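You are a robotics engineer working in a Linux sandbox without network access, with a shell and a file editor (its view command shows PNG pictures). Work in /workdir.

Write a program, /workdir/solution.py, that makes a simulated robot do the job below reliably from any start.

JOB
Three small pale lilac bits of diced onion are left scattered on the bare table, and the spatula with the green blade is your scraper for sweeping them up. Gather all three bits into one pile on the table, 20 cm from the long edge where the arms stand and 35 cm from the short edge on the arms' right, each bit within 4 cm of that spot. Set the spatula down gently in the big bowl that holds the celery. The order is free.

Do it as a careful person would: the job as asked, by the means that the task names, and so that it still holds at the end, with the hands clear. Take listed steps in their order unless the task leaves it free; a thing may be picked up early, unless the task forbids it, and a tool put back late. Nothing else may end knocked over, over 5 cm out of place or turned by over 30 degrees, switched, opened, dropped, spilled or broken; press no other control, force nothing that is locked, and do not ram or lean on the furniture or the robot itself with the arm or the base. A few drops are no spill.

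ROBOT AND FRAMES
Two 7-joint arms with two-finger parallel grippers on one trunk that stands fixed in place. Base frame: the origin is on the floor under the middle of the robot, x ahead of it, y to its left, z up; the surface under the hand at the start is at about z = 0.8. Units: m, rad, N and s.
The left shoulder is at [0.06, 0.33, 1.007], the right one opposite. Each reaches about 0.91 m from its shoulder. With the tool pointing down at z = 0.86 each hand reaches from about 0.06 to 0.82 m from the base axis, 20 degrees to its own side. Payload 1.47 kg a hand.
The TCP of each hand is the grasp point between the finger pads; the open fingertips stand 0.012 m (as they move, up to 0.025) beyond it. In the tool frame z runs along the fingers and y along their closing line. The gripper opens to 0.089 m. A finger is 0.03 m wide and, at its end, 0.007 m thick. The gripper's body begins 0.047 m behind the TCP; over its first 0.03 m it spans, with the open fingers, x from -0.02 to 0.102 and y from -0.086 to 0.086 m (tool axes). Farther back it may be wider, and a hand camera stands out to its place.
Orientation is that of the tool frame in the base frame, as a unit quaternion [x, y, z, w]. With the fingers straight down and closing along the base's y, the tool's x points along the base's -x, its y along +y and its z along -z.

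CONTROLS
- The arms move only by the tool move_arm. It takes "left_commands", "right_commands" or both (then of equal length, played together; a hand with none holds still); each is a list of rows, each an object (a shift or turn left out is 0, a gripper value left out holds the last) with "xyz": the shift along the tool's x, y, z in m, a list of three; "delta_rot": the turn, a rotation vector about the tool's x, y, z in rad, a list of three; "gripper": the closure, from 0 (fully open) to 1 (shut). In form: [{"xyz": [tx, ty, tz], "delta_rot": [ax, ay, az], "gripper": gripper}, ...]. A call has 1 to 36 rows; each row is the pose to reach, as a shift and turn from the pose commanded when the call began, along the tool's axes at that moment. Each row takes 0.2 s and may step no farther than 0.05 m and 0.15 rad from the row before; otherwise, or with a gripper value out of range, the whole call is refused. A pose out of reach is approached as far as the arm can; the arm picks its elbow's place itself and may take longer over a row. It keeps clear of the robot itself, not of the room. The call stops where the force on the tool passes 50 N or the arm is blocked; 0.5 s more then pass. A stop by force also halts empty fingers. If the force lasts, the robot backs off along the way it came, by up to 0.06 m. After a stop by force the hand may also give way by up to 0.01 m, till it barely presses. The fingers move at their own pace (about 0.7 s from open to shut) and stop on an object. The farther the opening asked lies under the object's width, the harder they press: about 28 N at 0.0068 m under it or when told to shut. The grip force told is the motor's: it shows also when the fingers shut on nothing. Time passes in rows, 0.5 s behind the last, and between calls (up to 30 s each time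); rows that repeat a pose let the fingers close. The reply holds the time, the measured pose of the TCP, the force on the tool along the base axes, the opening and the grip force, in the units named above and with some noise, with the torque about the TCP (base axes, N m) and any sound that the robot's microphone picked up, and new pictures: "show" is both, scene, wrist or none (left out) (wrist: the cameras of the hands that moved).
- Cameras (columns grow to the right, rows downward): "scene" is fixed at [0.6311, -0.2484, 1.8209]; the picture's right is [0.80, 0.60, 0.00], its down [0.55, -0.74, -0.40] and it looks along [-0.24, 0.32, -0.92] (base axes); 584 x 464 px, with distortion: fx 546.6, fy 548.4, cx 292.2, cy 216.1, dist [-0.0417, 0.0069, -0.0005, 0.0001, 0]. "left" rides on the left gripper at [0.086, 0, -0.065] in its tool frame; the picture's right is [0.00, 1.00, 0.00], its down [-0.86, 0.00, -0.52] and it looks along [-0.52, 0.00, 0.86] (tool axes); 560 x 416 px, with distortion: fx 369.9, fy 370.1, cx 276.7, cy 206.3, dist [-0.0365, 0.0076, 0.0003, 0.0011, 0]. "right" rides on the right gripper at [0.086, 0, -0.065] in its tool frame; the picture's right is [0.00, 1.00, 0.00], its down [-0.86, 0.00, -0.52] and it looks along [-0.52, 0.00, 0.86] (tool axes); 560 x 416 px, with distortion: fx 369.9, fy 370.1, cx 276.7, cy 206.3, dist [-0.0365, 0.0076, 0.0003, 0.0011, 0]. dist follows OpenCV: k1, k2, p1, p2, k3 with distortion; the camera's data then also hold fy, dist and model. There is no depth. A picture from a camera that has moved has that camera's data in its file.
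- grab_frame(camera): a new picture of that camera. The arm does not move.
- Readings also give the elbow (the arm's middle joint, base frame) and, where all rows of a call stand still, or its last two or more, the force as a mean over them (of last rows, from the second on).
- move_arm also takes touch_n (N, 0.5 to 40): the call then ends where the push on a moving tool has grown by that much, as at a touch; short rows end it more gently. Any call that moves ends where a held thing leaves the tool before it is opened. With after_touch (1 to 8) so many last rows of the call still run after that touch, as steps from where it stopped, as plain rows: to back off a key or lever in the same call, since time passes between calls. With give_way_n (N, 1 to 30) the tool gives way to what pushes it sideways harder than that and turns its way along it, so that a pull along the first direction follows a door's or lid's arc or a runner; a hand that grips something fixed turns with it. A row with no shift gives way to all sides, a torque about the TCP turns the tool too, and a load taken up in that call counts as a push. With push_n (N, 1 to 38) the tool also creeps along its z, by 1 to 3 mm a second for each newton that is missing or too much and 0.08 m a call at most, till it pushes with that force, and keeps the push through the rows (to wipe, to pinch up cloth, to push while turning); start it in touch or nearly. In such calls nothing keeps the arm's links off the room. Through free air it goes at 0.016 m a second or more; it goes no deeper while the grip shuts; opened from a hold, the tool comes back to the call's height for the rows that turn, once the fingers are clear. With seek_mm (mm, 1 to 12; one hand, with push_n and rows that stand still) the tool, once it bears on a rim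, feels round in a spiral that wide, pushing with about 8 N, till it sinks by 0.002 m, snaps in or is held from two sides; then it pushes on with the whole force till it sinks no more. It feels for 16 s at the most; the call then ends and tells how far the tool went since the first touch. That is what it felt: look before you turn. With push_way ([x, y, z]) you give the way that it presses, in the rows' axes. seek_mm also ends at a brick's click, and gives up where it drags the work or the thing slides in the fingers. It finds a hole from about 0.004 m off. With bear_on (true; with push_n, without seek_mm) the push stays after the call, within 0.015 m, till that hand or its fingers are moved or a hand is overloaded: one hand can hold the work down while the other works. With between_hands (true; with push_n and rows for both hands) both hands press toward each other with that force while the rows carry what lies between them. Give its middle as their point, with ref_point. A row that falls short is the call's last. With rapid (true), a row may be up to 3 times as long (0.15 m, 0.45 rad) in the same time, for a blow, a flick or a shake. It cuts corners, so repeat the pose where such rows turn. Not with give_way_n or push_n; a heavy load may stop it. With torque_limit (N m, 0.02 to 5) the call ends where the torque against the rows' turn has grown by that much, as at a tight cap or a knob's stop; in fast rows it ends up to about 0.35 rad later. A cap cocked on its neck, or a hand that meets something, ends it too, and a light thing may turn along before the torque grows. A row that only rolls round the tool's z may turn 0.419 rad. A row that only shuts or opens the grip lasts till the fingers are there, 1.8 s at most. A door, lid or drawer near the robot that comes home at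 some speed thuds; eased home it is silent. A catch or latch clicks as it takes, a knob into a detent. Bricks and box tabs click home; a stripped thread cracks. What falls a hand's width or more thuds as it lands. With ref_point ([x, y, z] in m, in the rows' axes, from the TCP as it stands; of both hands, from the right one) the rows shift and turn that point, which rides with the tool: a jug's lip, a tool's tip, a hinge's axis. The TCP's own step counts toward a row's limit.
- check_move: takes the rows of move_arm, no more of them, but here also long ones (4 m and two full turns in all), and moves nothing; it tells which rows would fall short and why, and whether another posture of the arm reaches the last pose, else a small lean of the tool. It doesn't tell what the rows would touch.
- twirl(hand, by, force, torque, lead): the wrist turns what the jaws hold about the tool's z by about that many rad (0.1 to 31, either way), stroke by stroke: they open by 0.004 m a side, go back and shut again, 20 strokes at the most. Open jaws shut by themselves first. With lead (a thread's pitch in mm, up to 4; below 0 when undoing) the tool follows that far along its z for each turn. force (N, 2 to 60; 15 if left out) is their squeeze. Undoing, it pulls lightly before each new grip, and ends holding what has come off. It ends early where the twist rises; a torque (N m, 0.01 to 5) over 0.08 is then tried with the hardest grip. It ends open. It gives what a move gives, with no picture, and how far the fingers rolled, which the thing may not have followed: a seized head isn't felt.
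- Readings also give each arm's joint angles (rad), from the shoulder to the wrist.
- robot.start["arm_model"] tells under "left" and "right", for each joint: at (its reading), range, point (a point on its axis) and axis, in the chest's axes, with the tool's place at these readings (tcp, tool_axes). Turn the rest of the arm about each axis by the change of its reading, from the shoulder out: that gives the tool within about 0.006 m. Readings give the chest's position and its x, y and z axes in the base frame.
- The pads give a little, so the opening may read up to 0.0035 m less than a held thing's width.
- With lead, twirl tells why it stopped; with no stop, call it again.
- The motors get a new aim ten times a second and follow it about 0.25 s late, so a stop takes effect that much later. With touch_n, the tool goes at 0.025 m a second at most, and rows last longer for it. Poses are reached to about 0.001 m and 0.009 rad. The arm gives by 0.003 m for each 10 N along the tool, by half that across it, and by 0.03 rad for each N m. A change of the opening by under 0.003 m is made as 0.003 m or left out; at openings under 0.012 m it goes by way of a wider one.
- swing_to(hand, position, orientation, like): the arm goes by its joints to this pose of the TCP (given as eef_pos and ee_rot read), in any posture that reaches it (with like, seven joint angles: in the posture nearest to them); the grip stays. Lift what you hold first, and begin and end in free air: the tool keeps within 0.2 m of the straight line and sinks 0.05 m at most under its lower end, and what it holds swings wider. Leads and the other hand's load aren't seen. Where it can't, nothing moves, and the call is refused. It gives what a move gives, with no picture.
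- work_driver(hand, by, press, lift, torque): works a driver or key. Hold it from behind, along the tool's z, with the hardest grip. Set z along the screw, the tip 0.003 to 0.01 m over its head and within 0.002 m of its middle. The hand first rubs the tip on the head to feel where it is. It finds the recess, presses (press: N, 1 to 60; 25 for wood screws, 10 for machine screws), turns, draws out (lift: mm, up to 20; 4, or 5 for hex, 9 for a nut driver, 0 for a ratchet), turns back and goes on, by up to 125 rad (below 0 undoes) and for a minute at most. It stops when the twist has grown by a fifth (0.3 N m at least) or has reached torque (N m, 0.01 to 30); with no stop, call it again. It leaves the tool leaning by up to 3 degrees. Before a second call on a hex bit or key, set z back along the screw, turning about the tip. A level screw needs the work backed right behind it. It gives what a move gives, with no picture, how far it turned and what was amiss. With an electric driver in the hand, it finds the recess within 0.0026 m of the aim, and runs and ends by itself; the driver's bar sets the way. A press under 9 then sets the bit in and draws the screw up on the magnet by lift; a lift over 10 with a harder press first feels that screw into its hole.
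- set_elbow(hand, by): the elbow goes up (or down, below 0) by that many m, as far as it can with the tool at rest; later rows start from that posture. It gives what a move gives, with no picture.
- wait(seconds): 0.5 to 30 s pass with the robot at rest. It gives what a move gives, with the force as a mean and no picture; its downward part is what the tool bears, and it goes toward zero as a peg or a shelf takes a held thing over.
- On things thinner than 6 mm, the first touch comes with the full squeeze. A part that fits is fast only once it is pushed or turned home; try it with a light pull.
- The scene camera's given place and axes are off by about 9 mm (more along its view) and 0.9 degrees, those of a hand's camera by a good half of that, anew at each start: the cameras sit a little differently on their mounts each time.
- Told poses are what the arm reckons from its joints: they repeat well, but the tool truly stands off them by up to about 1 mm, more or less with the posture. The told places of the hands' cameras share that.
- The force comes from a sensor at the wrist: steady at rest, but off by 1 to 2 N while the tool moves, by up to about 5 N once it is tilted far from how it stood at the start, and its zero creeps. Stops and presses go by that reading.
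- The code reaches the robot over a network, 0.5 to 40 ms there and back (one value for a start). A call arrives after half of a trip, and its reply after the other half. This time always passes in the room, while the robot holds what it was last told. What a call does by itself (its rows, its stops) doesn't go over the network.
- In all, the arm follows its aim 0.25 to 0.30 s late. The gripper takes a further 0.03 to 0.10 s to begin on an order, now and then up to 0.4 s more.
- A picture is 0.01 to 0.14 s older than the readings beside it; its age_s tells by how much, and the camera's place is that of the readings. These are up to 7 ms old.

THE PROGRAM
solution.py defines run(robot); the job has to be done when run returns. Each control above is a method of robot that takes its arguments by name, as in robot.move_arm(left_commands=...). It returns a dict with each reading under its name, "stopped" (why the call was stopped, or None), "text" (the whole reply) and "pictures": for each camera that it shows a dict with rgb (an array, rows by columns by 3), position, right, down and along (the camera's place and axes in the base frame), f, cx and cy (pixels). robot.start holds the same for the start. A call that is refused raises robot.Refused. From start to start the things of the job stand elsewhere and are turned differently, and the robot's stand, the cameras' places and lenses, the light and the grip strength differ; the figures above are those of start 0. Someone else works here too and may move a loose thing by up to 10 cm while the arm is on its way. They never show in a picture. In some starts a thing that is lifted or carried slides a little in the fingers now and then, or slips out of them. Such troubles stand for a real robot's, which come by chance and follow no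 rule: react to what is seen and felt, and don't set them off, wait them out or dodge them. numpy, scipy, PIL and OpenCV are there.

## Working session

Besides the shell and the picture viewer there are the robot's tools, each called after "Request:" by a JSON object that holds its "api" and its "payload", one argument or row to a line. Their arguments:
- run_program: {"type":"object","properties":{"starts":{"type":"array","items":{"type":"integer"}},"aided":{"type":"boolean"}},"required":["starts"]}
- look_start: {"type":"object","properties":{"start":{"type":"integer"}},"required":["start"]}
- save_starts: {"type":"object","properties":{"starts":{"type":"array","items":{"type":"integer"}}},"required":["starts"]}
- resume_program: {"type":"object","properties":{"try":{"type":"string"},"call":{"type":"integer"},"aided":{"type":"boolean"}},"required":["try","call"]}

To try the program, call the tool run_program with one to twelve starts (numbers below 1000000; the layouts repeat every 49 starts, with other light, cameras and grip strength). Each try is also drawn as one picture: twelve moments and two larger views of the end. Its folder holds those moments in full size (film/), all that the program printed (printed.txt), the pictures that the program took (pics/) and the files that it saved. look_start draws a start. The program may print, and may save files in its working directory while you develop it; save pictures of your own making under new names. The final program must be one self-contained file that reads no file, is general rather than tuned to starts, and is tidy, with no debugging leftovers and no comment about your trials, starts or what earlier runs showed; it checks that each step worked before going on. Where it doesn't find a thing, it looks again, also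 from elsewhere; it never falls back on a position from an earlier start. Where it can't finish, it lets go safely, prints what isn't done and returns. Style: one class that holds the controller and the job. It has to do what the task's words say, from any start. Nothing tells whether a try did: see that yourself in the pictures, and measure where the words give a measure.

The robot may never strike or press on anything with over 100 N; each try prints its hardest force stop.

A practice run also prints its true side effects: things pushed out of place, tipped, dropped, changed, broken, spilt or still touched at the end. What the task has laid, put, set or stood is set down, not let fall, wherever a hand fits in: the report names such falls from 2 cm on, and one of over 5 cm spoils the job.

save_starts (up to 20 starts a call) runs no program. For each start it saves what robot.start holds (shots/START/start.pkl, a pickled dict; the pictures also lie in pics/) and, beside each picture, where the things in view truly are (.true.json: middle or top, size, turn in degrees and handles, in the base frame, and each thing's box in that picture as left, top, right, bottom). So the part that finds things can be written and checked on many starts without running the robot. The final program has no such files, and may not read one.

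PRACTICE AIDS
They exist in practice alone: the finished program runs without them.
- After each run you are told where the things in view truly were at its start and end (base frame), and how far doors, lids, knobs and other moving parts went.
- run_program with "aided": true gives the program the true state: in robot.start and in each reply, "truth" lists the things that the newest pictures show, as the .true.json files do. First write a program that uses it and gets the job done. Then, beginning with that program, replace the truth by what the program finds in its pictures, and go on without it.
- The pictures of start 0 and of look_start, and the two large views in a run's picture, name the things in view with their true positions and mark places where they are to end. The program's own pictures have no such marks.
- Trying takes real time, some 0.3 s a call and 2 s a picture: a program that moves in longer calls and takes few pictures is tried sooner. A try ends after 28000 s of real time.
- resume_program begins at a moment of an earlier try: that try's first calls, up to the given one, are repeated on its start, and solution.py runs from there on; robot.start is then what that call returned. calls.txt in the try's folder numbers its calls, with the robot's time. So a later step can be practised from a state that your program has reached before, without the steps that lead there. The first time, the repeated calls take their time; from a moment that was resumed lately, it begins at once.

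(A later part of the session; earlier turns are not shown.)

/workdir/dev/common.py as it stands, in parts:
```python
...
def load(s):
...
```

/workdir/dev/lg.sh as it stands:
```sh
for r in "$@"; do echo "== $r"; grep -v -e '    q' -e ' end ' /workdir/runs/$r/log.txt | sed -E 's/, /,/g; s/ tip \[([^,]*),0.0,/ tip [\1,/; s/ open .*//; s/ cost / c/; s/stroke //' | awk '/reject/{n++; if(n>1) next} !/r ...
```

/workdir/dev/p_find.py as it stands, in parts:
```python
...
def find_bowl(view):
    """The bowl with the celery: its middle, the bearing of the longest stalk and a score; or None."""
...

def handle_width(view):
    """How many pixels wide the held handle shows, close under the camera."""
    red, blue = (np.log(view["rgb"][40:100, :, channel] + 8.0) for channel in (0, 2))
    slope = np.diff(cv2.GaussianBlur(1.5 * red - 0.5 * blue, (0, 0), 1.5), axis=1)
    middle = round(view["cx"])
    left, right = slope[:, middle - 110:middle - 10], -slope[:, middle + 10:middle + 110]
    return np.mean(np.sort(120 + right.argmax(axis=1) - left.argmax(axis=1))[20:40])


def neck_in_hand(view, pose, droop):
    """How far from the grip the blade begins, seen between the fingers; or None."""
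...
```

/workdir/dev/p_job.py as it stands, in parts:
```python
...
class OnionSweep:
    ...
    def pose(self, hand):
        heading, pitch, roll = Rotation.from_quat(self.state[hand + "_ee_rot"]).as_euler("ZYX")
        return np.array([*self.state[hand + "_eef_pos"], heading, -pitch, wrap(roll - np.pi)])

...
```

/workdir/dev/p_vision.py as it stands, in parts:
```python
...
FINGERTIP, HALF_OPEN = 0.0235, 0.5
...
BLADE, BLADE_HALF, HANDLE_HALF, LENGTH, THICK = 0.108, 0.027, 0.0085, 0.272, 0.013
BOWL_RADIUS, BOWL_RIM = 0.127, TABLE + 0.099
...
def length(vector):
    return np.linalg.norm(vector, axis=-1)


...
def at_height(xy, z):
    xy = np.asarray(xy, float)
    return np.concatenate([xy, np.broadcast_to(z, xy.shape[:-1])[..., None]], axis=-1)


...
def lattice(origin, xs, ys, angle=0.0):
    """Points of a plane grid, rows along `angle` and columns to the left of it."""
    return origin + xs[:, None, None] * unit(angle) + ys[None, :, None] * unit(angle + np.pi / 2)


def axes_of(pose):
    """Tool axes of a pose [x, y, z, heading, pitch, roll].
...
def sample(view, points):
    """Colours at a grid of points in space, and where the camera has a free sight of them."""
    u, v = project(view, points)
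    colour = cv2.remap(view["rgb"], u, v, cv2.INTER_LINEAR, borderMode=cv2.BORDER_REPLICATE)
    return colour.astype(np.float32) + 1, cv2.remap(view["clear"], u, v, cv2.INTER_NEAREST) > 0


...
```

```bash
cd /workdir/dev; cat > t9.py <<'EOF'
import pickle,sys
exec(open('p_vision.py').read()); exec(open('p_find.py').read())
first=True
for r in sys.argv[1:]:
    sh=pickle.load(open(f'../runs/{r}/shots.pkl','rb')); o=r+':'; last=None
    for t,h,v,x in sh:
        if not x['holder']: last=None; continue
        S=[q for q in x['truth'] or [] if 'spat' in q['name']]
        if not S: o+=' -'; continue
        S=S[0]
        if first: print(S); first=False
        R=axes_of(x['pose']); c=R.T@(np.array(S['centre'])-x['pose'][:3])
        dr=S.get('tilt',0)-np.degrees(x['pose'][4])
        n=neck_in_hand(v,x['pose'],0.)
        cur=np.r_[c*1e3,dr]
        if last is None: o+='\n  '
        if last is None or np.abs(cur-last).max()>1.6:
            o+=f' [{float(t):.0f}: c{c[0]*1e3:.0f},{c[1]*1e3:.0f},{c[2]*1e3:.0f} a{dr:.0f} n{n and round(n*1e3)} w{handle_width(v):.0f}]'; last=cur
    print(o)
EOF
python3 t9.py 018_start{1,5,2,8}; cd ../runs; grep -h RES 018*/log.txt | cut -d' ' -f3- | sed 's/len //;s/miss //;s/ True//' | sort | tr '\n' ';'; echo; sh ../dev/lg.sh 018_start8 | grep -v RES | sed -E 's/\[t[0-9]+ neck [^]]*\]//g' | cut -c1-150 | head -50
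```

```text
{'name': 'silicone spatula', 'centre': [0.368, 0.172, 0.806], 'size': [0.266, 0.054, 0.013], 'yaw': -50.0, 'tilt': 2, 'foot_top_z': [0.798, 0.814], 'handles': [[0.336, 0.209, 0.807]]}
018_start1:
   [66: c-2,0,20 a2 n23 w75]
   [215: c-0,0,19 a8 n22 w76] [221: c-1,-0,20 a3 n19 w102] [261: c1,0,19 a4 n18 w169] [287: c3,0,21 a8 n12 w121]
018_start5:
   [75: c1,-0,20 a0 n23 w78] [146: c1,1,20 a4 n18 w101]
   [193: c-3,1,21 a1 n19 w76]
   [258: c-3,1,20 a1 n19 w77] [264: c-2,0,21 a4 n13 w84]
018_start2:
   [71: c0,-0,20 a0 n21 w78] [187: c-1,1,19 a-2 n23 w171]
018_start8:
   [72: c-30,1,20 a1 nNone w99] [76: c-31,1,24 a6 n39 w89] [103: c-29,2,30 a15 n25 w101]
   [278: c-0,0,20 a1 n19 w75] [283: c-1,0,21 a4 n16 w82]
   [365: c-1,0,20 a0 n21 w76] [434: c-1,-0,20 a3 n17 w92] [458: c0,-0,22 a6 n16 w77] [506: c0,-0,23 a11 n12 w84]
pull 36 0.09 0.000;pull 41 0.22 0.002;pull 42 0.21 0.000;pull 47 0.16 0.007;pull 47 0.23 0.000;pull 48 0.05 0.001;pull 48 0.22 0.000;pull 55 0.04 0.000;pull 55 0.04 0.000;pull 55 0.14 0.000;pull 55 0.21 0.019;pull 55 0.23 0.002;pull 57 0.13 0.005;push 41 0.13 0.011;push 42 0.04 0.000;push 42 0.04 0.002;push 42 0.15 0.016;push 48 0.15 0.000;push 55 0.13 0.008;push 55 0.13 0.010;
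== 018_start8
t39 stock corner [0.162,-0.457] -0.003 bowl [0.722,0.155] spat ([0.435,0.295],123,1.67) [([0.226,-0.093],130),([0.603,-0.197],174),([0.248,0.124],123)
t60 hover right 0.165 ([0.438,0.296],123,1.77)
    t84 right [0.226,-0.093] len 0.16 rel 0 slope 42 c0.6 True err 0.0275
t92 right [0.226,-0.093] len 0.16 rel 0 slope 34 c0.2 True err -0.0016
  t122 right [0.604,-0.197] len 0.27 rel 0 slope 35 c0.2 True err 0.0049
t130 right [0.604,-0.197] len 0.27 rel 0 slope 40 c0.0 True err -0.0003
t140 trouble 15 
t173 stock corner [0.162,-0.457] -0.003 bowl [0.722,0.154] spat ([0.346,-0.104],340,1.82) [([0.368,-0.079],133),([0.249,0.124],122)]
t212 stock corner [0.162,-0.457] -0.003 bowl [0.722,0.154] spat ([0.346,-0.104],340,1.82) [([0.369,-0.08],129),([0.249,0.125],112)]
t252 stock corner [0.162,-0.457] -0.003 bowl [0.722,0.154] spat ([0.346,-0.104],340,1.82) [([0.368,-0.079],148),([0.248,0.125],133)]
t268 hover left 0.15 ([0.345,-0.106],340,1.28)
    t283 trouble 46 
t346 stock corner [0.162,-0.457] -0.003 bowl [0.722,0.155] spat ([0.475,-0.004],80,1.84) [([0.421,-0.15],173),([0.369,-0.079],129),([0.249,0.124],124)
t354 hover left 0.135 ([0.475,-0.004],80,1.32)
  t375 left [0.369,-0.08] len 0.05 rel 0 slope 48 c0.2 True err 0.0005
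  t393 left [0.419,-0.15] len 0.09 rel 0 slope 35 c0.7 True err 0.0008
  t423 left [0.248,0.123] len 0.13 rel -180 slope 41 c2.2 True err -0.0015
t439 left [0.281,0.015] len 0.15 rel -180 slope 42 c2.7 True err 0.0104
t446 left [0.281,0.015] len 0.15 rel -180 slope 36 c2.7 True err 0.0009
t473 left [0.353,-0.103] len 0.04 rel -180 slope 35 c2.8 True err 0.0002
t493 left [0.34,-0.12] len 0.04 rel 0 slope 48 c0.0 True err 0.0053
t500 left [0.34,-0.12] len 0.04 rel 0 slope 45 c0.0 True err 0.0008
  t511 rim [-0.002  0.   ] 0.5012351389726222
t513 bowl [0.0,15.0,0.0] 0.32 None
t522 rest True 0.0002893816517864911
t534 done 69 [([0.368,-0.104],457)]
```

```bash
cd /workdir/dev; python3 - <<'EOF'
s=open('p_find.py').read()
s=s[:s.index('def handle_width')]
s+='''def neck_in_hand(view, pose):
    """How far from the grip the held blade seems to begin, seen between the fingers; or None."""
    back = np.arange(-0.02, 0.065, 0.0005)
    points = at_height(lattice(np.zeros(2), -back, np.linspace(-0.003, 0.003, 5)), FINGERTIP - THICK)
    points = pose[:3] + points @ axes_of(pose).T
    colour = np.log(sample(view, points)[0] + 5)
    green = ndimage.gaussian_filter1d(np.median(colour[..., 1] - colour[..., 0], axis=1), 1.5)
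    rise = green[8:] - green[:-8]
    best = rise.argmax()
    return back[best + 4] if rise[best] > 0.12 and green[best + 8] > 0.05 else None


def handle_in_bowl(view, middle, cell=0.002):
    """Whether the spatula's wooden handle shows inside the bowl's rim."""
    steps = np.arange(-BOWL_RADIUS, BOWL_RADIUS, cell)
    grid = lattice(middle, steps, steps)
    colour, seen = sample(view, at_height(grid, BOWL_RIM))
    red, green, blue = np.moveaxis(colour, -1, 0)
    wood = seen & (length(grid - middle) < BOWL_RADIUS - 0.015) & (red > 1.04 * green) & (red > 1.2 * blue) & (red > 70)
    return ndimage.binary_opening(wood, iterations=2).sum() * cell ** 2 > 4e-4
'''
open('p_find.py','w').write(s)
EOF
sed -i 's/,0\.)$/)/; s/ w{handle_width(v):.0f}//; s/>1.6:/>-1:/' t9.py; python3 t9.py 018_start{1,5,2,8} | sed -E 's/\[[0-9]+: c[^ ]* //g; s/\]//g; s/ n/\//g'
cat > t10.py <<'EOF'
import pickle,sys,glob
exec(open('p_vision.py').read().replace('XXX','')); exec(open('p_find.py').read().replace("return ndimage.binary_opening(wood, iterations=2).sum() * cell ** 2 > 4e-4","return ndimage.binary_opening(wood, iterations=2).sum() * cell ** 2"))
for f in sorted(glob.glob('../runs/01[78]_*/shots.pkl')):
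    sh=pickle.load(open(f,'rb')); b=max(filter(None,(find_bowl(s[2]) for s in sh[6:9])),key=lambda q:q['score'])
    print(f[8:18],[round(handle_in_bowl(s[2],b['xy'])*1e6) for s in sh[:10]+sh[-1:]],end='; ')
EOF
python3 t10.py
```

```text
{'name': 'silicone spatula', 'centre': [0.368, 0.172, 0.806, 'size': [0.266, 0.054, 0.013, 'yaw': -50.0, 'tilt': 2, 'foot_top_z': [0.798, 0.814, 'handles': [[0.336, 0.209, 0.807}
018_start1:
   a2/24
   a8/22 a3/20 a3/18 a3/19 a4/19 a4/19 a3/20 a8/13
018_start5:
   a0/23 a0/23 a1/20 a1/21 a4/18
   a1/19
   a1/20 a4/14 a4/14 a4/14 a4/14 a4/14
018_start2:
   a0/22 a0/20 a-0/21 a0/21 a-0/20 a0/21 a-1/21 a-0/21 a-2/24 a-2/22
018_start8:
   a1/52 a6/40 a15/25 a15/23
   a1/20 a4/16
   a0/21 a0/21 a0/22 a0/20 a-1/20 a-1/20 a3/18 a6/16 a6/14 a11/12 a11/11
017_start1 [0, 0, 0, 0, 0, 0, 0, 0, 0, 0, 424]; 017_start3 [0, 0, 0, 0, 0, 0, 0, 0, 0, 0, 932]; 017_start5 [0, 0, 0, 0, 0, 0, 0, 0, 0, 0, 816]; 017_start6 [0, 0, 0, 0, 0, 0, 0, 0, 0, 0, 976]; 017_start8 [0, 0, 0, 0, 0, 0, 0, 0, 0, 0, 692]; 017_start9 [0, 0, 0, 0, 0, 0, 0, 0, 0, 0, 1132]; 018_start1 [0, 0, 0, 0, 0, 0, 0, 0, 0, 0, 624]; 018_start2 [0, 0, 0, 0, 0, 0, 0, 0, 0, 0, 664]; 018_start5 [0, 0, 0, 0, 0, 0, 0, 0, 0, 0, 740]; 018_start8 [0, 0, 0, 0, 0, 0, 0, 0, 0, 0, 988]; 
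```

```bash
cd /workdir/dev && cat p_vision.py
```

```text
"""Sweep three bits of onion into a pile with the spatula, then lay the spatula in the bowl."""
import itertools

import cv2
import numpy as np
from scipy import ndimage
from scipy.optimize import least_squares, minimize
from scipy.spatial.transform import Rotation

TABLE = 0.8
SPOT = (0.20, 0.35)             # the pile's distance from the near and from the right edge
SIDE = {"left": 1, "right": -1}
OTHER = {"left": "right", "right": "left"}

CAMERA = np.array([0.086, 0.0, -0.065])
SIGHT = np.array([-0.45, 0.0, 0.89])    # a line of sight well clear of the fingers, in the tool frame
SHOULDER = {hand: np.array([0.06, 0.33 * side, 1.007]) for hand, side in SIDE.items()}
UPPER_ARM, FOREARM, FOREARM_KINK, WRIST_OFFSET, WRIST = 0.298, 0.351, 0.222, 0.076, 0.247
STRETCH, TWIST = (0.2, 0.645), 3.0
FINGERTIP, HALF_OPEN = 0.0235, 0.5
POSTS = [((0.06, 0.33), 0.065), ((0.06, -0.33), 0.065), ((0.0, 0.0), 0.045)]
HAND_SPHERES = np.array([[0, 0.022, 0.004, 0.02], [0, -0.022, 0.004, 0.02], [0, 0.035, -0.03, 0.025],
                         [0, -0.035, -0.03, 0.025], [0, 0.045, -0.065, 0.03], [0, -0.045, -0.065, 0.03],
                         [0.08, 0, -0.075, 0.036], [0, 0, -0.11, 0.05], [0, 0, -0.17, 0.055],
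                         [0, 0, -0.24, 0.06], [0, 0, -0.3, 0.06]])
SURVEY = {"left": [(0.42, 0.14), (0.66, 0.16), (0.56, 0.42), (0.30, 0.36)],
          "right": [(0.30, -0.06), (0.44, -0.2), (0.64, -0.08), (0.58, -0.36), (0.44, -0.46), (0.28, -0.38)]}

BIT_COUNT = 3
BIT_AREA = (60e-6, 700e-6)      # from the smallest bit to all three in a heap
BLADE, BLADE_HALF, HANDLE_HALF, LENGTH, THICK = 0.108, 0.027, 0.0085, 0.272, 0.013
BOWL_RADIUS, BOWL_RIM = 0.127, TABLE + 0.099
CELERY_TOP = TABLE + 0.05
TALL = TABLE + 0.175            # height allowed for whatever else stands on the table


# ---------------------------------------------------------------- geometry

def unit(angle):
    return np.stack([np.cos(angle), np.sin(angle)], axis=-1)


def bearing(vector):
    return np.arctan2(vector[..., 1], vector[..., 0])


def length(vector):
    return np.linalg.norm(vector, axis=-1)


def wrap(angle):
    return (angle + np.pi) % (2 * np.pi) - np.pi


def at_height(xy, z):
    xy = np.asarray(xy, float)
    return np.concatenate([xy, np.broadcast_to(z, xy.shape[:-1])[..., None]], axis=-1)


def combinations_of(*choices):
    """Every combination of the choices, as one flat array for each of them."""
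    return [part.ravel() for part in np.meshgrid(*choices, indexing="ij")]


def lattice(origin, xs, ys, angle=0.0):
    """Points of a plane grid, rows along `angle` and columns to the left of it."""
    return origin + xs[:, None, None] * unit(angle) + ys[None, :, None] * unit(angle + np.pi / 2)


def axes_of(pose):
    """Tool axes of a pose [x, y, z, heading, pitch, roll].

    With no pitch or roll the fingers point down and the tool's x, the camera's side, lies along
    the heading. Pitch swings the fingers toward the heading; roll turns them about the tool's x.
    """
    angles = pose[..., -3:] * [1, -1, 1] + [0, 0, np.pi]
    return Rotation.from_euler("ZYX", angles.reshape(-1, 3)).as_matrix().reshape(angles.shape + (3,))


def pose_with(point, place, heading, pitch=0.0, roll=0.0):
    """The pose that brings `point`, given in the tool frame, to `place`."""
    angles = np.stack(np.broadcast_arrays(heading, pitch, roll), axis=-1).astype(float)
    position = place - (axes_of(angles) @ np.asarray(point, float)[..., None])[..., 0]
    return np.concatenate(np.broadcast_arrays(position, angles), axis=-1)


def raised(pose, height):
    return pose + [0, 0, height, 0, 0, 0]


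def segment_distance(points, start, end):
    line = end - start
    share = np.clip(np.sum((points - start) * line, axis=-1) / np.sum(line * line, axis=-1), 0, 1)
    return length(points - start - share[..., None] * line)


def to_polar(hand, pose):
    """A pose about the shoulder: the wrist's radius, azimuth, height and twist, then pitch and roll."""
    wrist = pose[..., :3] - WRIST * axes_of(pose)[..., 2] - SHOULDER[hand]
    azimuth = bearing(wrist)
    return np.stack([length(wrist[..., :2]), azimuth, wrist[..., 2], wrap(pose[..., 3] - azimuth),
                     pose[..., 4], pose[..., 5]], axis=-1)


def from_polar(hand, polar):
    radius, azimuth, height, twist, pitch, roll = np.moveaxis(polar, -1, 0)
    wrist = SHOULDER[hand] + at_height(radius[..., None] * unit(azimuth), height)
    return pose_with([0, 0, -WRIST], wrist, azimuth + twist, pitch, roll)


def spare_reach(hand, pose):
    """About how far, in m, a pose lies inside what the arm can do with its elbow up.

    The limits are the arm's stretch, the last joint's ends, and the fingers coming in line with
    the forearm, where the wrist would flip over.
    """
    def normal(vector):
        return vector / np.maximum(length(vector), 1e-9)[..., None]

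    axes = axes_of(pose)
    fingers = axes[..., 2]
    wrist = pose[..., :3] - WRIST * fingers - SHOULDER[hand]
    joint = wrist - WRIST_OFFSET * normal(np.cross(np.cross(fingers, wrist), fingers))
    stretch = length(joint)
    fold = np.arccos(np.clip((FOREARM ** 2 + stretch ** 2 - UPPER_ARM ** 2) / (2 * FOREARM * stretch), -1, 1))
    rise = np.arcsin(joint[..., 2] / stretch) - fold - FOREARM_KINK
    forearm = at_height(np.cos(rise)[..., None] * unit(bearing(joint)), np.sin(rise))
    level = at_height(unit(bearing(joint) + np.pi / 2), 0)
    aside, under = (np.sum(fingers * axis, axis=-1) for axis in (level, np.cross(level, forearm)))
    twist = np.arctan2(*(np.sum(forearm * axes[..., k], axis=-1) for k in (1, 0)))
    return np.min([STRETCH[1] - stretch, stretch - STRETCH[0], 0.1 * (TWIST - np.abs(twist)),
                   0.2 * (np.hypot(aside, under) - 0.48), 0.2 * under], axis=0)


def strain(hand, plans):
    """The cost of series of poses for coming close to the arm's limits."""
    spare = spare_reach(hand, plans).min(axis=1)
    return np.where(spare > 0, 15 * np.maximum(0.04 - spare, 0), np.inf)


def in_rows(path, step=0.035, turn=0.13):
    """A path, given as a function of 0 to 1, cut into poses that are one row apart."""
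    fine = path(np.linspace(0, 1, 25)[:, None])
    turns = Rotation.from_matrix(axes_of(fine))
    largest = max(length(np.diff(fine[:, :3], axis=0)).max() / step,
                  (turns[:-1].inv() * turns[1:]).magnitude().max() / turn)
    return path(np.linspace(0, 1, int(24 * largest) + 2)[1:, None])


def straight(start, end, step=0.035):
    change = np.r_[end[:3] - start[:3], wrap(end[3:] - start[3:])]
    return in_rows(lambda share: start + share * change, step)


# ---------------------------------------------------------------- pictures

def camera_axes(view):
    return np.column_stack([view["right"], view["down"], view["along"]])


def project(view, points):
    local = (points - view["position"]) @ camera_axes(view)
    depth = np.maximum(local[..., 2], 1e-3)
    x, y = np.clip(local[..., 0] / depth, -1.5, 1.5), np.clip(local[..., 1] / depth, -1.5, 1.5)
    k1, k2, p1, p2, k3 = view["dist"]
    r = x * x + y * y
    gain = 1 + r * (k1 + r * (k2 + r * k3))
    u = (x * gain + 2 * p1 * x * y + p2 * (r + 2 * x * x)) * view["f"] + view["cx"]
    v = (y * gain + 2 * p2 * x * y + p1 * (r + 2 * y * y)) * view["fy"] + view["cy"]
    return u.astype(np.float32), v.astype(np.float32)


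def sample(view, points):
    """Colours at a grid of points in space, and where the camera has a free sight of them."""
    u, v = project(view, points)
    colour = cv2.remap(view["rgb"], u, v, cv2.INTER_LINEAR, borderMode=cv2.BORDER_REPLICATE)
    return colour.astype(np.float32) + 1, cv2.remap(view["clear"], u, v, cv2.INTER_NEAREST) > 0


def sees(view, xy, margin=0.015):
    ring = margin * unit(np.arange(8) * np.pi / 4)
    return sample(view, at_height(np.reshape(xy, (-1, 1, 2)) + ring, TABLE))[1].all(axis=1)


def make_view(picture, opening, holding):
    """A hand camera's picture, with the part that the fingers and the handle leave clear."""
    view = dict(picture)
    tool = dict(view, position=CAMERA, right=[0, 1, 0], down=[-0.856, 0, -0.517],
                along=[-0.517, 0, 0.856])
    inner, reach = opening / 2 - 0.006, 0.029 - 0.13 * opening
    boxes = [((-0.02, 0.02), (s * inner, s * (inner + 0.03)), (-0.03, reach)) for s in (1, -1)]
    if holding:
        boxes += [((-0.02, 0.12), (-0.016, 0.016), (0.012, 0.03)),
                  ((-0.02, 0.02), (-0.06, 0.06), (-0.03, -0.005))]
    clear = np.zeros(view["rgb"].shape[:2], np.uint8)
    clear[2:-2, 2:-2] = 1
    for box in boxes:
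        corners = np.column_stack(project(tool, np.array(list(itertools.product(*box)))))
        cv2.fillConvexPoly(clear, cv2.convexHull(corners.astype(np.int32)), 0)
    view["clear"] = clear
    return view


def remount(view, error):
    """The view with its camera shifted and turned by `error`, given in the camera's axes."""
    axes = camera_axes(view)
    right, down, along = (axes @ Rotation.from_rotvec(error[3:]).as_matrix()).T
    return dict(view, position=view["position"] + axes @ error[:3], right=right, down=down, along=along)


def carry_over(view, other, xy):
    """Where table points seen in `view` lie if its picture was truly taken as `other`."""
    rays = (at_height(xy, TABLE) - view["position"]) @ camera_axes(view) @ camera_axes(other).T
    return other["position"][:2] + rays[:, :2] * (TABLE - other["position"][2]) / rays[:, 2:]


def grain(colour, sigma):
    light = np.log(colour.mean(axis=2) + 8)
    return cv2.GaussianBlur(light, (0, 0), 0.8) - cv2.GaussianBlur(light, (0, 0), sigma)


def parabola_peak(left, middle, right):
    return 0.5 * (left - right) / min(left - 2 * middle + right, -1e-9)


def match_grain(first, second, half=20, slack=18):
    """Pairs of cells that show the same wood in two top views."""
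    (image, seen), (other, other_seen) = first, second
    wide = half + slack
    usable = (ndimage.minimum_filter(seen, 2 * half + 1, mode="constant")
              & ndimage.minimum_filter(other_seen, 2 * wide + 1, mode="constant"))
    pairs = []
    for i, j in np.argwhere(usable[::half, ::half]) * half:
        score = cv2.matchTemplate(other[i - wide:i + wide + 1, j - wide:j + wide + 1],
                                  image[i - half:i + half + 1, j - half:j + half + 1],
                                  cv2.TM_CCOEFF_NORMED)
        a, b = np.unravel_index(score.argmax(), score.shape)
        if score[a, b] < 0.55 or min(a, b) == 0 or max(a, b) == 2 * slack:
            continue
        fine = parabola_peak(*score[a - 1:a + 2, b]), parabola_peak(*score[a, b - 1:b + 2])
        best = score[a, b]
        score[max(a - 4, 0):a + 5, max(b - 4, 0):b + 5] = -1
        if best - score.max() > 0.04:
            pairs.append([(i, j), (i + a - slack + fine[0], j + b - slack + fine[1])])
    return np.array(pairs)


def mount_errors(views, cell=0.0015):
    """How each hand's camera sits off its told place, from the wood grain in overlapping views."""
    corner = np.array([0.15, -0.6])
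    grid = at_height(lattice(corner, np.arange(0, 0.75, cell), np.arange(0, 1.3, cell)), TABLE)
    tops = [(grain(colour, 6), seen) for colour, seen in (sample(view, grid) for view in views)]
    links = []
    for i, j in itertools.combinations(range(len(views)), 2):
        pairs = match_grain(tops[i], tops[j])
        if len(pairs):
            links.append((i, j, corner + cell * pairs[:, 0], corner + cell * pairs[:, 1]))
    spread = np.repeat([0.003, 0.006], 3)

    def errors(guess):
        return {"left": guess[:6] * spread, "right": guess[6:] * spread}

    def misfit(guess):
        true = [remount(view, errors(guess)[view["hand"]]) for view in views]
        gaps = [carry_over(views[i], true[i], a) - carry_over(views[j], true[j], b)
                for i, j, a, b in links]
        return np.concatenate([gap.ravel() / 0.002 for gap in gaps] + [guess])

    guess = np.zeros(12)
    for loss, scale in (("soft_l1", 1.0), ("cauchy", 0.7)):
        guess = least_squares(misfit, guess, loss=loss, f_scale=scale).x
    return errors(guess)
```

```bash
cd /workdir/dev && cat p_find.py
```

```text
# ---------------------------------------------------------------- finding things

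MAP_CELL = 0.004
MAP = lattice(np.zeros(2), np.arange(0, 1.1, MAP_CELL), np.arange(-0.8, 0.8, MAP_CELL))


def plank_angle(views, cell=0.002):
    """How the table's long side is turned, from the joints between its planks."""
    def sharpness(angle):
        total = 0.0
        for view in views:
            grid = lattice(view["position"][:2], np.arange(-0.2, 0.2, cell), np.arange(-0.1, 0.1, 2 * cell), angle)
            light = np.log(sample(view, at_height(grid, TABLE))[0].mean(axis=2))
            total += np.sum(np.median(np.diff(light, axis=0), axis=1) ** 2)
        return total

    coarse = max(np.radians(np.arange(-15, 16)), key=sharpness)
    return max(coarse + np.radians(np.arange(-1, 1.1, 0.2)), key=sharpness)


def edge_offset(views, inward, across, along):
    """Where the table begins, measured from the base's origin in the direction `inward`.

    Top views from different places agree on the table and disagree on whatever lies below it.
    The edge is the sharpest shared line close to where they begin to agree.
    """
    cell = 0.0015
    offsets = np.arange(*across, cell)
    grid = at_height(lattice(np.zeros(2), offsets, np.arange(*along, cell), inward), TABLE)
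    tops = []
    for view in views:
        colour, seen = sample(view, grid)
        step = np.gradient(cv2.GaussianBlur(np.log(colour + 8), (0, 0), 1.0), axis=0)
        tops.append((view["position"][0], np.tanh(grain(colour, 3) / 0.02), np.tanh(step / 0.05),
                     ndimage.minimum_filter(seen, 7)))
    shared, energy, line, cells = np.zeros((4, len(offsets)))
    for (x1, grain1, step1, seen1), (x2, grain2, step2, seen2) in itertools.combinations(tops, 2):
        if abs(x1 - x2) > 0.09:
            both = seen1 & seen2
            shared += (both * grain1 * grain2).sum(axis=1)
            energy += (both * (grain1 ** 2 + grain2 ** 2) / 2).sum(axis=1)
            line += (both * (step1 * step2).sum(axis=2)).sum(axis=1)
            cells += both.sum(axis=1)
    known = cells > 60
    if known.sum() < 60:
        return None
    agreement = shared / (energy + 1e-6)
    level = np.percentile(agreement[known], 75)
    rough = offsets[np.cumsum(np.where(known, agreement - level / 2, 0)).argmin()]
    outside = known & (offsets < rough)
    if level < 0.25 or outside.sum() < 10:
        return None
    close = known & (offsets > rough - 0.008) & (offsets < rough + 0.02)
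    return offsets[close][(line[close] / cells[close]).argmax()]


def find_table(views):
    """The table's near right corner and the turn of its edges, or None."""
    angle = plank_angle(views)
    near = edge_offset(views, angle, (0.06, 0.42), (-0.38, 0.4))
    if near is None:
        return None
    right = edge_offset(views, angle + np.pi / 2, (-0.75, -0.25), (-near - 0.45, -near - 0.03))
    if right is None:
        return None
    return near * unit(angle) + right * unit(angle + np.pi / 2), angle


def find_bits(view, cell=0.001):
    """Small pale bluish patches on plain table, each as its middle, area and points."""
    reach = 1.1 * (view["position"][2] - TABLE)
    middle = view["position"] + view["along"] * (TABLE - view["position"][2]) / view["along"][2]
    grid = lattice(middle[:2], np.arange(-reach, reach, cell), np.arange(-reach, reach, cell))
    colour, seen = sample(view, at_height(grid, TABLE + 0.0025))
    blue = cv2.GaussianBlur(colour[..., 2], (0, 0), 0.8)
    ground = cv2.medianBlur(np.clip(blue, 1, 255).astype(np.uint8), 55).astype(np.float32)
    pale = (colour[..., 2] > 0.9 * colour[..., :2].max(axis=2)) & (colour.min(axis=2) > 0.6 * colour[..., 2])
    labels, _ = ndimage.label(seen & pale & (blue > np.minimum(1.4 * ground + 10, ground + 55)))
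    bits = []
    for index, box in enumerate(ndimage.find_objects(labels), 1):
        box = tuple(slice(max(part.start - 10, 0), part.stop + 10) for part in box)
        patch = labels[box] == index
        if not BIT_AREA[0] < patch.sum() * cell ** 2 < 2 * BIT_AREA[1]:
            continue
        gap = ndimage.distance_transform_edt(~patch)
        if not seen[box][gap < 4].all():
            continue
        around = np.median(blue[box][(gap > 3) & (gap < 9)])
        top = np.percentile(blue[box][patch], 60)
        patch &= ndimage.binary_opening(blue[box] > (top + around) / 2, iterations=1)
        area, points = patch.sum() * cell ** 2, grid[box][patch]
        if top < min(1.6 * around, around + 70) or not BIT_AREA[0] < area < BIT_AREA[1]:
            continue
        narrow, long = np.sqrt(12 * np.linalg.eigvalsh(np.cov(points.T)))
        if narrow > 0.0045 and long < 0.013 + 0.002 * np.sqrt(area / 1e-6) * 1.5:
            bits.append({"xy": points.mean(axis=0), "area": area, "points": points})
    return bits


def greenness(colour):
    """Above zero for green, also where a sheen pales it toward cyan."""
    red, green, blue = np.moveaxis(np.log(colour + 5), -1, 0)
    return np.minimum(green - red, 0.5 * (green - red) + 0.75 * (green - blue))


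def green_patches(view, z, cell=0.002):
    """The points of each green patch, taken to lie at height z."""
    grid = lattice(view["position"][:2], np.arange(-0.5, 0.5, cell), np.arange(-0.5, 0.5, cell))
    colour, seen = sample(view, at_height(grid, z))
    green = seen & (cv2.GaussianBlur(greenness(colour), (0, 0), 1) > 0.09) & (colour[..., 1] > 55)
    labels, count = ndimage.label(ndimage.binary_opening(green, iterations=2))
    patches = [grid[labels == index] for index in range(1, count + 1)]
    return [patch for patch in patches if len(patch) * cell ** 2 > 7e-4]


def spatula_fit(view, neck, angle, slope=0.0):
    """How well a green blade and a pale handle show for a spatula whose neck is at `neck`."""
    forward = np.append(unit(angle) * np.cos(slope), -np.sin(slope))
    aside = np.append(unit(angle + np.pi / 2), 0)

    def look(xs, ys):
        points = neck + np.reshape(xs, (-1, 1, 1)) * forward + np.reshape(ys, (1, -1, 1)) * aside
        return sample(view, points)

    def green(xs, ys):
        colour, seen = look(xs, ys)
        return np.mean(np.where(seen, np.clip(greenness(colour) / 0.12, 0, 1), 0.5))

    steps = np.array([0.0008, 0.002, 0.004])
    sides, middle = np.linspace(0.035, 0.095, 7), np.linspace(-0.008, 0.008, 3)
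    inside, outside = BLADE_HALF - steps, BLADE_HALF + steps
    blade = (2 * green(sides, np.r_[-inside, middle, inside]) - 2 * green(sides, np.r_[-outside, outside])
             + green(np.r_[steps, BLADE - steps], middle) - green(np.r_[-steps, BLADE + steps], middle)) / 3
    inside, outside = HANDLE_HALF - steps, HANDLE_HALF + steps
    colour, seen = look(np.linspace(-0.008, BLADE - LENGTH + 0.022, 16), np.r_[-inside, inside, -outside, outside])
    red = np.log(colour[..., 0])
    contrast = np.clip((red[:, :6].mean(axis=1) - red[:, 6:].mean(axis=1)) / 0.8, -0.3, 1)
    handle = np.mean(np.where(seen.all(axis=1), contrast, 0))
    return blade, handle


def find_spatula(view):
    """The spatula lying flat: its neck, the bearing of its blade and a score; or None."""
    height = TABLE + THICK * 0.6
    best = None
    for patch in green_patches(view, height):
        def score(guess):
            return -sum(spatula_fit(view, at_height(guess[:2], height), guess[2]))

        starts = [np.append(patch.mean(axis=0) - 0.058 * unit(angle), angle)
                  for angle in np.radians(np.arange(0, 360, 3))]
        start = min(starts, key=score)
        simplex = start + np.vstack([np.zeros(3), np.diag([0.004, 0.004, 0.03])])
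        guess = minimize(score, start, method="Nelder-Mead",
                         options={"initial_simplex": simplex, "xatol": 2e-4, "fatol": 1e-3}).x
        blade, handle = spatula_fit(view, at_height(guess[:2], height), guess[2])
        if blade > 0.45 and handle > 0.12 and (best is None or blade + handle > best["score"]):
            best = {"neck": guess[:2], "angle": guess[2], "score": blade + handle}
    return best


def find_rim(view, near, slack, cell=0.002):
    """The middle of the bowl's rim, at most `slack` from a guess, and a score; or None."""
    size, slack = round(BOWL_RADIUS / cell), round(slack / cell)
    steps = cell * np.arange(-size - slack, size + slack + 1)
    grid = lattice(near, steps, steps)
    colour, seen = sample(view, at_height(grid, BOWL_RIM))
    gx, gy = np.gradient(cv2.GaussianBlur(np.log(colour + 8), (0, 0), 0.7), axis=(0, 1))
    seen = ndimage.minimum_filter(seen, 5)
    votes, span = 0.0, 2 * slack + 1
    bearings = np.radians(np.arange(0, 360, 4))
    for angle in bearings:
        i, j = np.round(size + BOWL_RADIUS / cell * unit(angle)).astype(int)
        window = np.s_[i:i + span, j:j + span]
        radial = length(gx[window] * np.cos(angle) + gy[window] * np.sin(angle))
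        round_about = length(gy[window] * np.cos(angle) - gx[window] * np.sin(angle))
        votes = votes + seen[window] * np.clip((radial - round_about) / 0.1, 0, 1) / len(bearings)
    votes = ndimage.gaussian_filter(votes, 0.8)
    i, j = np.unravel_index(votes.argmax(), votes.shape)
    return {"xy": grid[size + i, size + j], "score": votes[i, j]} if votes[i, j] > 0.2 else None


def find_bowl(view):
    """The bowl with the celery: its middle, the bearing of the longest stalk and a score; or None."""
    patches = green_patches(view, CELERY_TOP - 0.01)
    if not patches:
        return None
    stalk = max(patches, key=lambda patch: np.linalg.eigvalsh(np.cov(patch.T))[1])
    spread, axes = np.linalg.eigh(np.cov(stalk.T))
    rim = np.sqrt(12 * spread[1]) > 0.125 and find_rim(view, stalk.mean(axis=0), 0.06)
    return dict(rim, stalk=bearing(axes[:, 1])) if rim and rim["score"] > 0.3 else None


def on_table(table, xy):
    """How far points lie inside the table's near and right edges."""
    corner, angle = table
    return np.minimum((xy - corner) @ unit(angle), (xy - corner) @ unit(angle + np.pi / 2))


def standing_things(views, table):
    """The cells of the map, at the height of the bowl's rim, through which no view sees warm wood."""
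    looks = np.zeros(MAP.shape[:2])
    wood = np.zeros(MAP.shape[:2], bool)
    for hand in {view["hand"] for view in views}:
        tops = []
        for view in (view for view in views if view["hand"] == hand):
            colour, seen = sample(view, at_height(MAP, BOWL_RIM))
            eye = view["position"]
            beyond = eye[:2] + (MAP - eye[:2]) * (eye[2] - TABLE) / (eye[2] - BOWL_RIM)
            warmth = cv2.GaussianBlur(np.log((colour[..., 0] + 5) / (colour[..., 2] + 5)), (0, 0), 1)
            tops.append((warmth, seen & (on_table(table, beyond) > 0)))
        usual = np.median(np.concatenate([warmth[seen] for warmth, seen in tops]))
        for warmth, seen in tops:
            looks += seen
            wood |= seen & (warmth > usual - 0.13)
    solid = ndimage.binary_fill_holes(ndimage.binary_closing((looks > 0) & ~wood, iterations=2))
    core = solid & (MAP_CELL * ndimage.distance_transform_edt(solid | (looks == 0)) > 0.04)
    return solid & ndimage.binary_dilation(core, iterations=round(0.055 / MAP_CELL))


def neck_in_hand(view, pose):
    """How far from the grip the held blade seems to begin, seen between the fingers; or None."""
    back = np.arange(-0.02, 0.065, 0.0005)
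    points = at_height(lattice(np.zeros(2), -back, np.linspace(-0.003, 0.003, 5)), FINGERTIP - THICK)
    points = pose[:3] + points @ axes_of(pose).T
    colour = np.log(sample(view, points)[0] + 5)
    green = ndimage.gaussian_filter1d(np.median(colour[..., 1] - colour[..., 0], axis=1), 1.5)
    rise = green[8:] - green[:-8]
    best = rise.argmax()
    return back[best + 4] if rise[best] > 0.12 and green[best + 8] > 0.05 else None


def handle_in_bowl(view, middle, cell=0.002):
    """Whether the spatula's wooden handle shows inside the bowl's rim."""
    steps = np.arange(-BOWL_RADIUS, BOWL_RADIUS, cell)
    grid = lattice(middle, steps, steps)
    colour, seen = sample(view, at_height(grid, BOWL_RIM))
    red, green, blue = np.moveaxis(colour, -1, 0)
    wood = seen & (length(grid - middle) < BOWL_RADIUS - 0.015) & (red > 1.04 * green) & (red > 1.2 * blue) & (red > 70)
    return ndimage.binary_opening(wood, iterations=2).sum() * cell ** 2 > 4e-4
```

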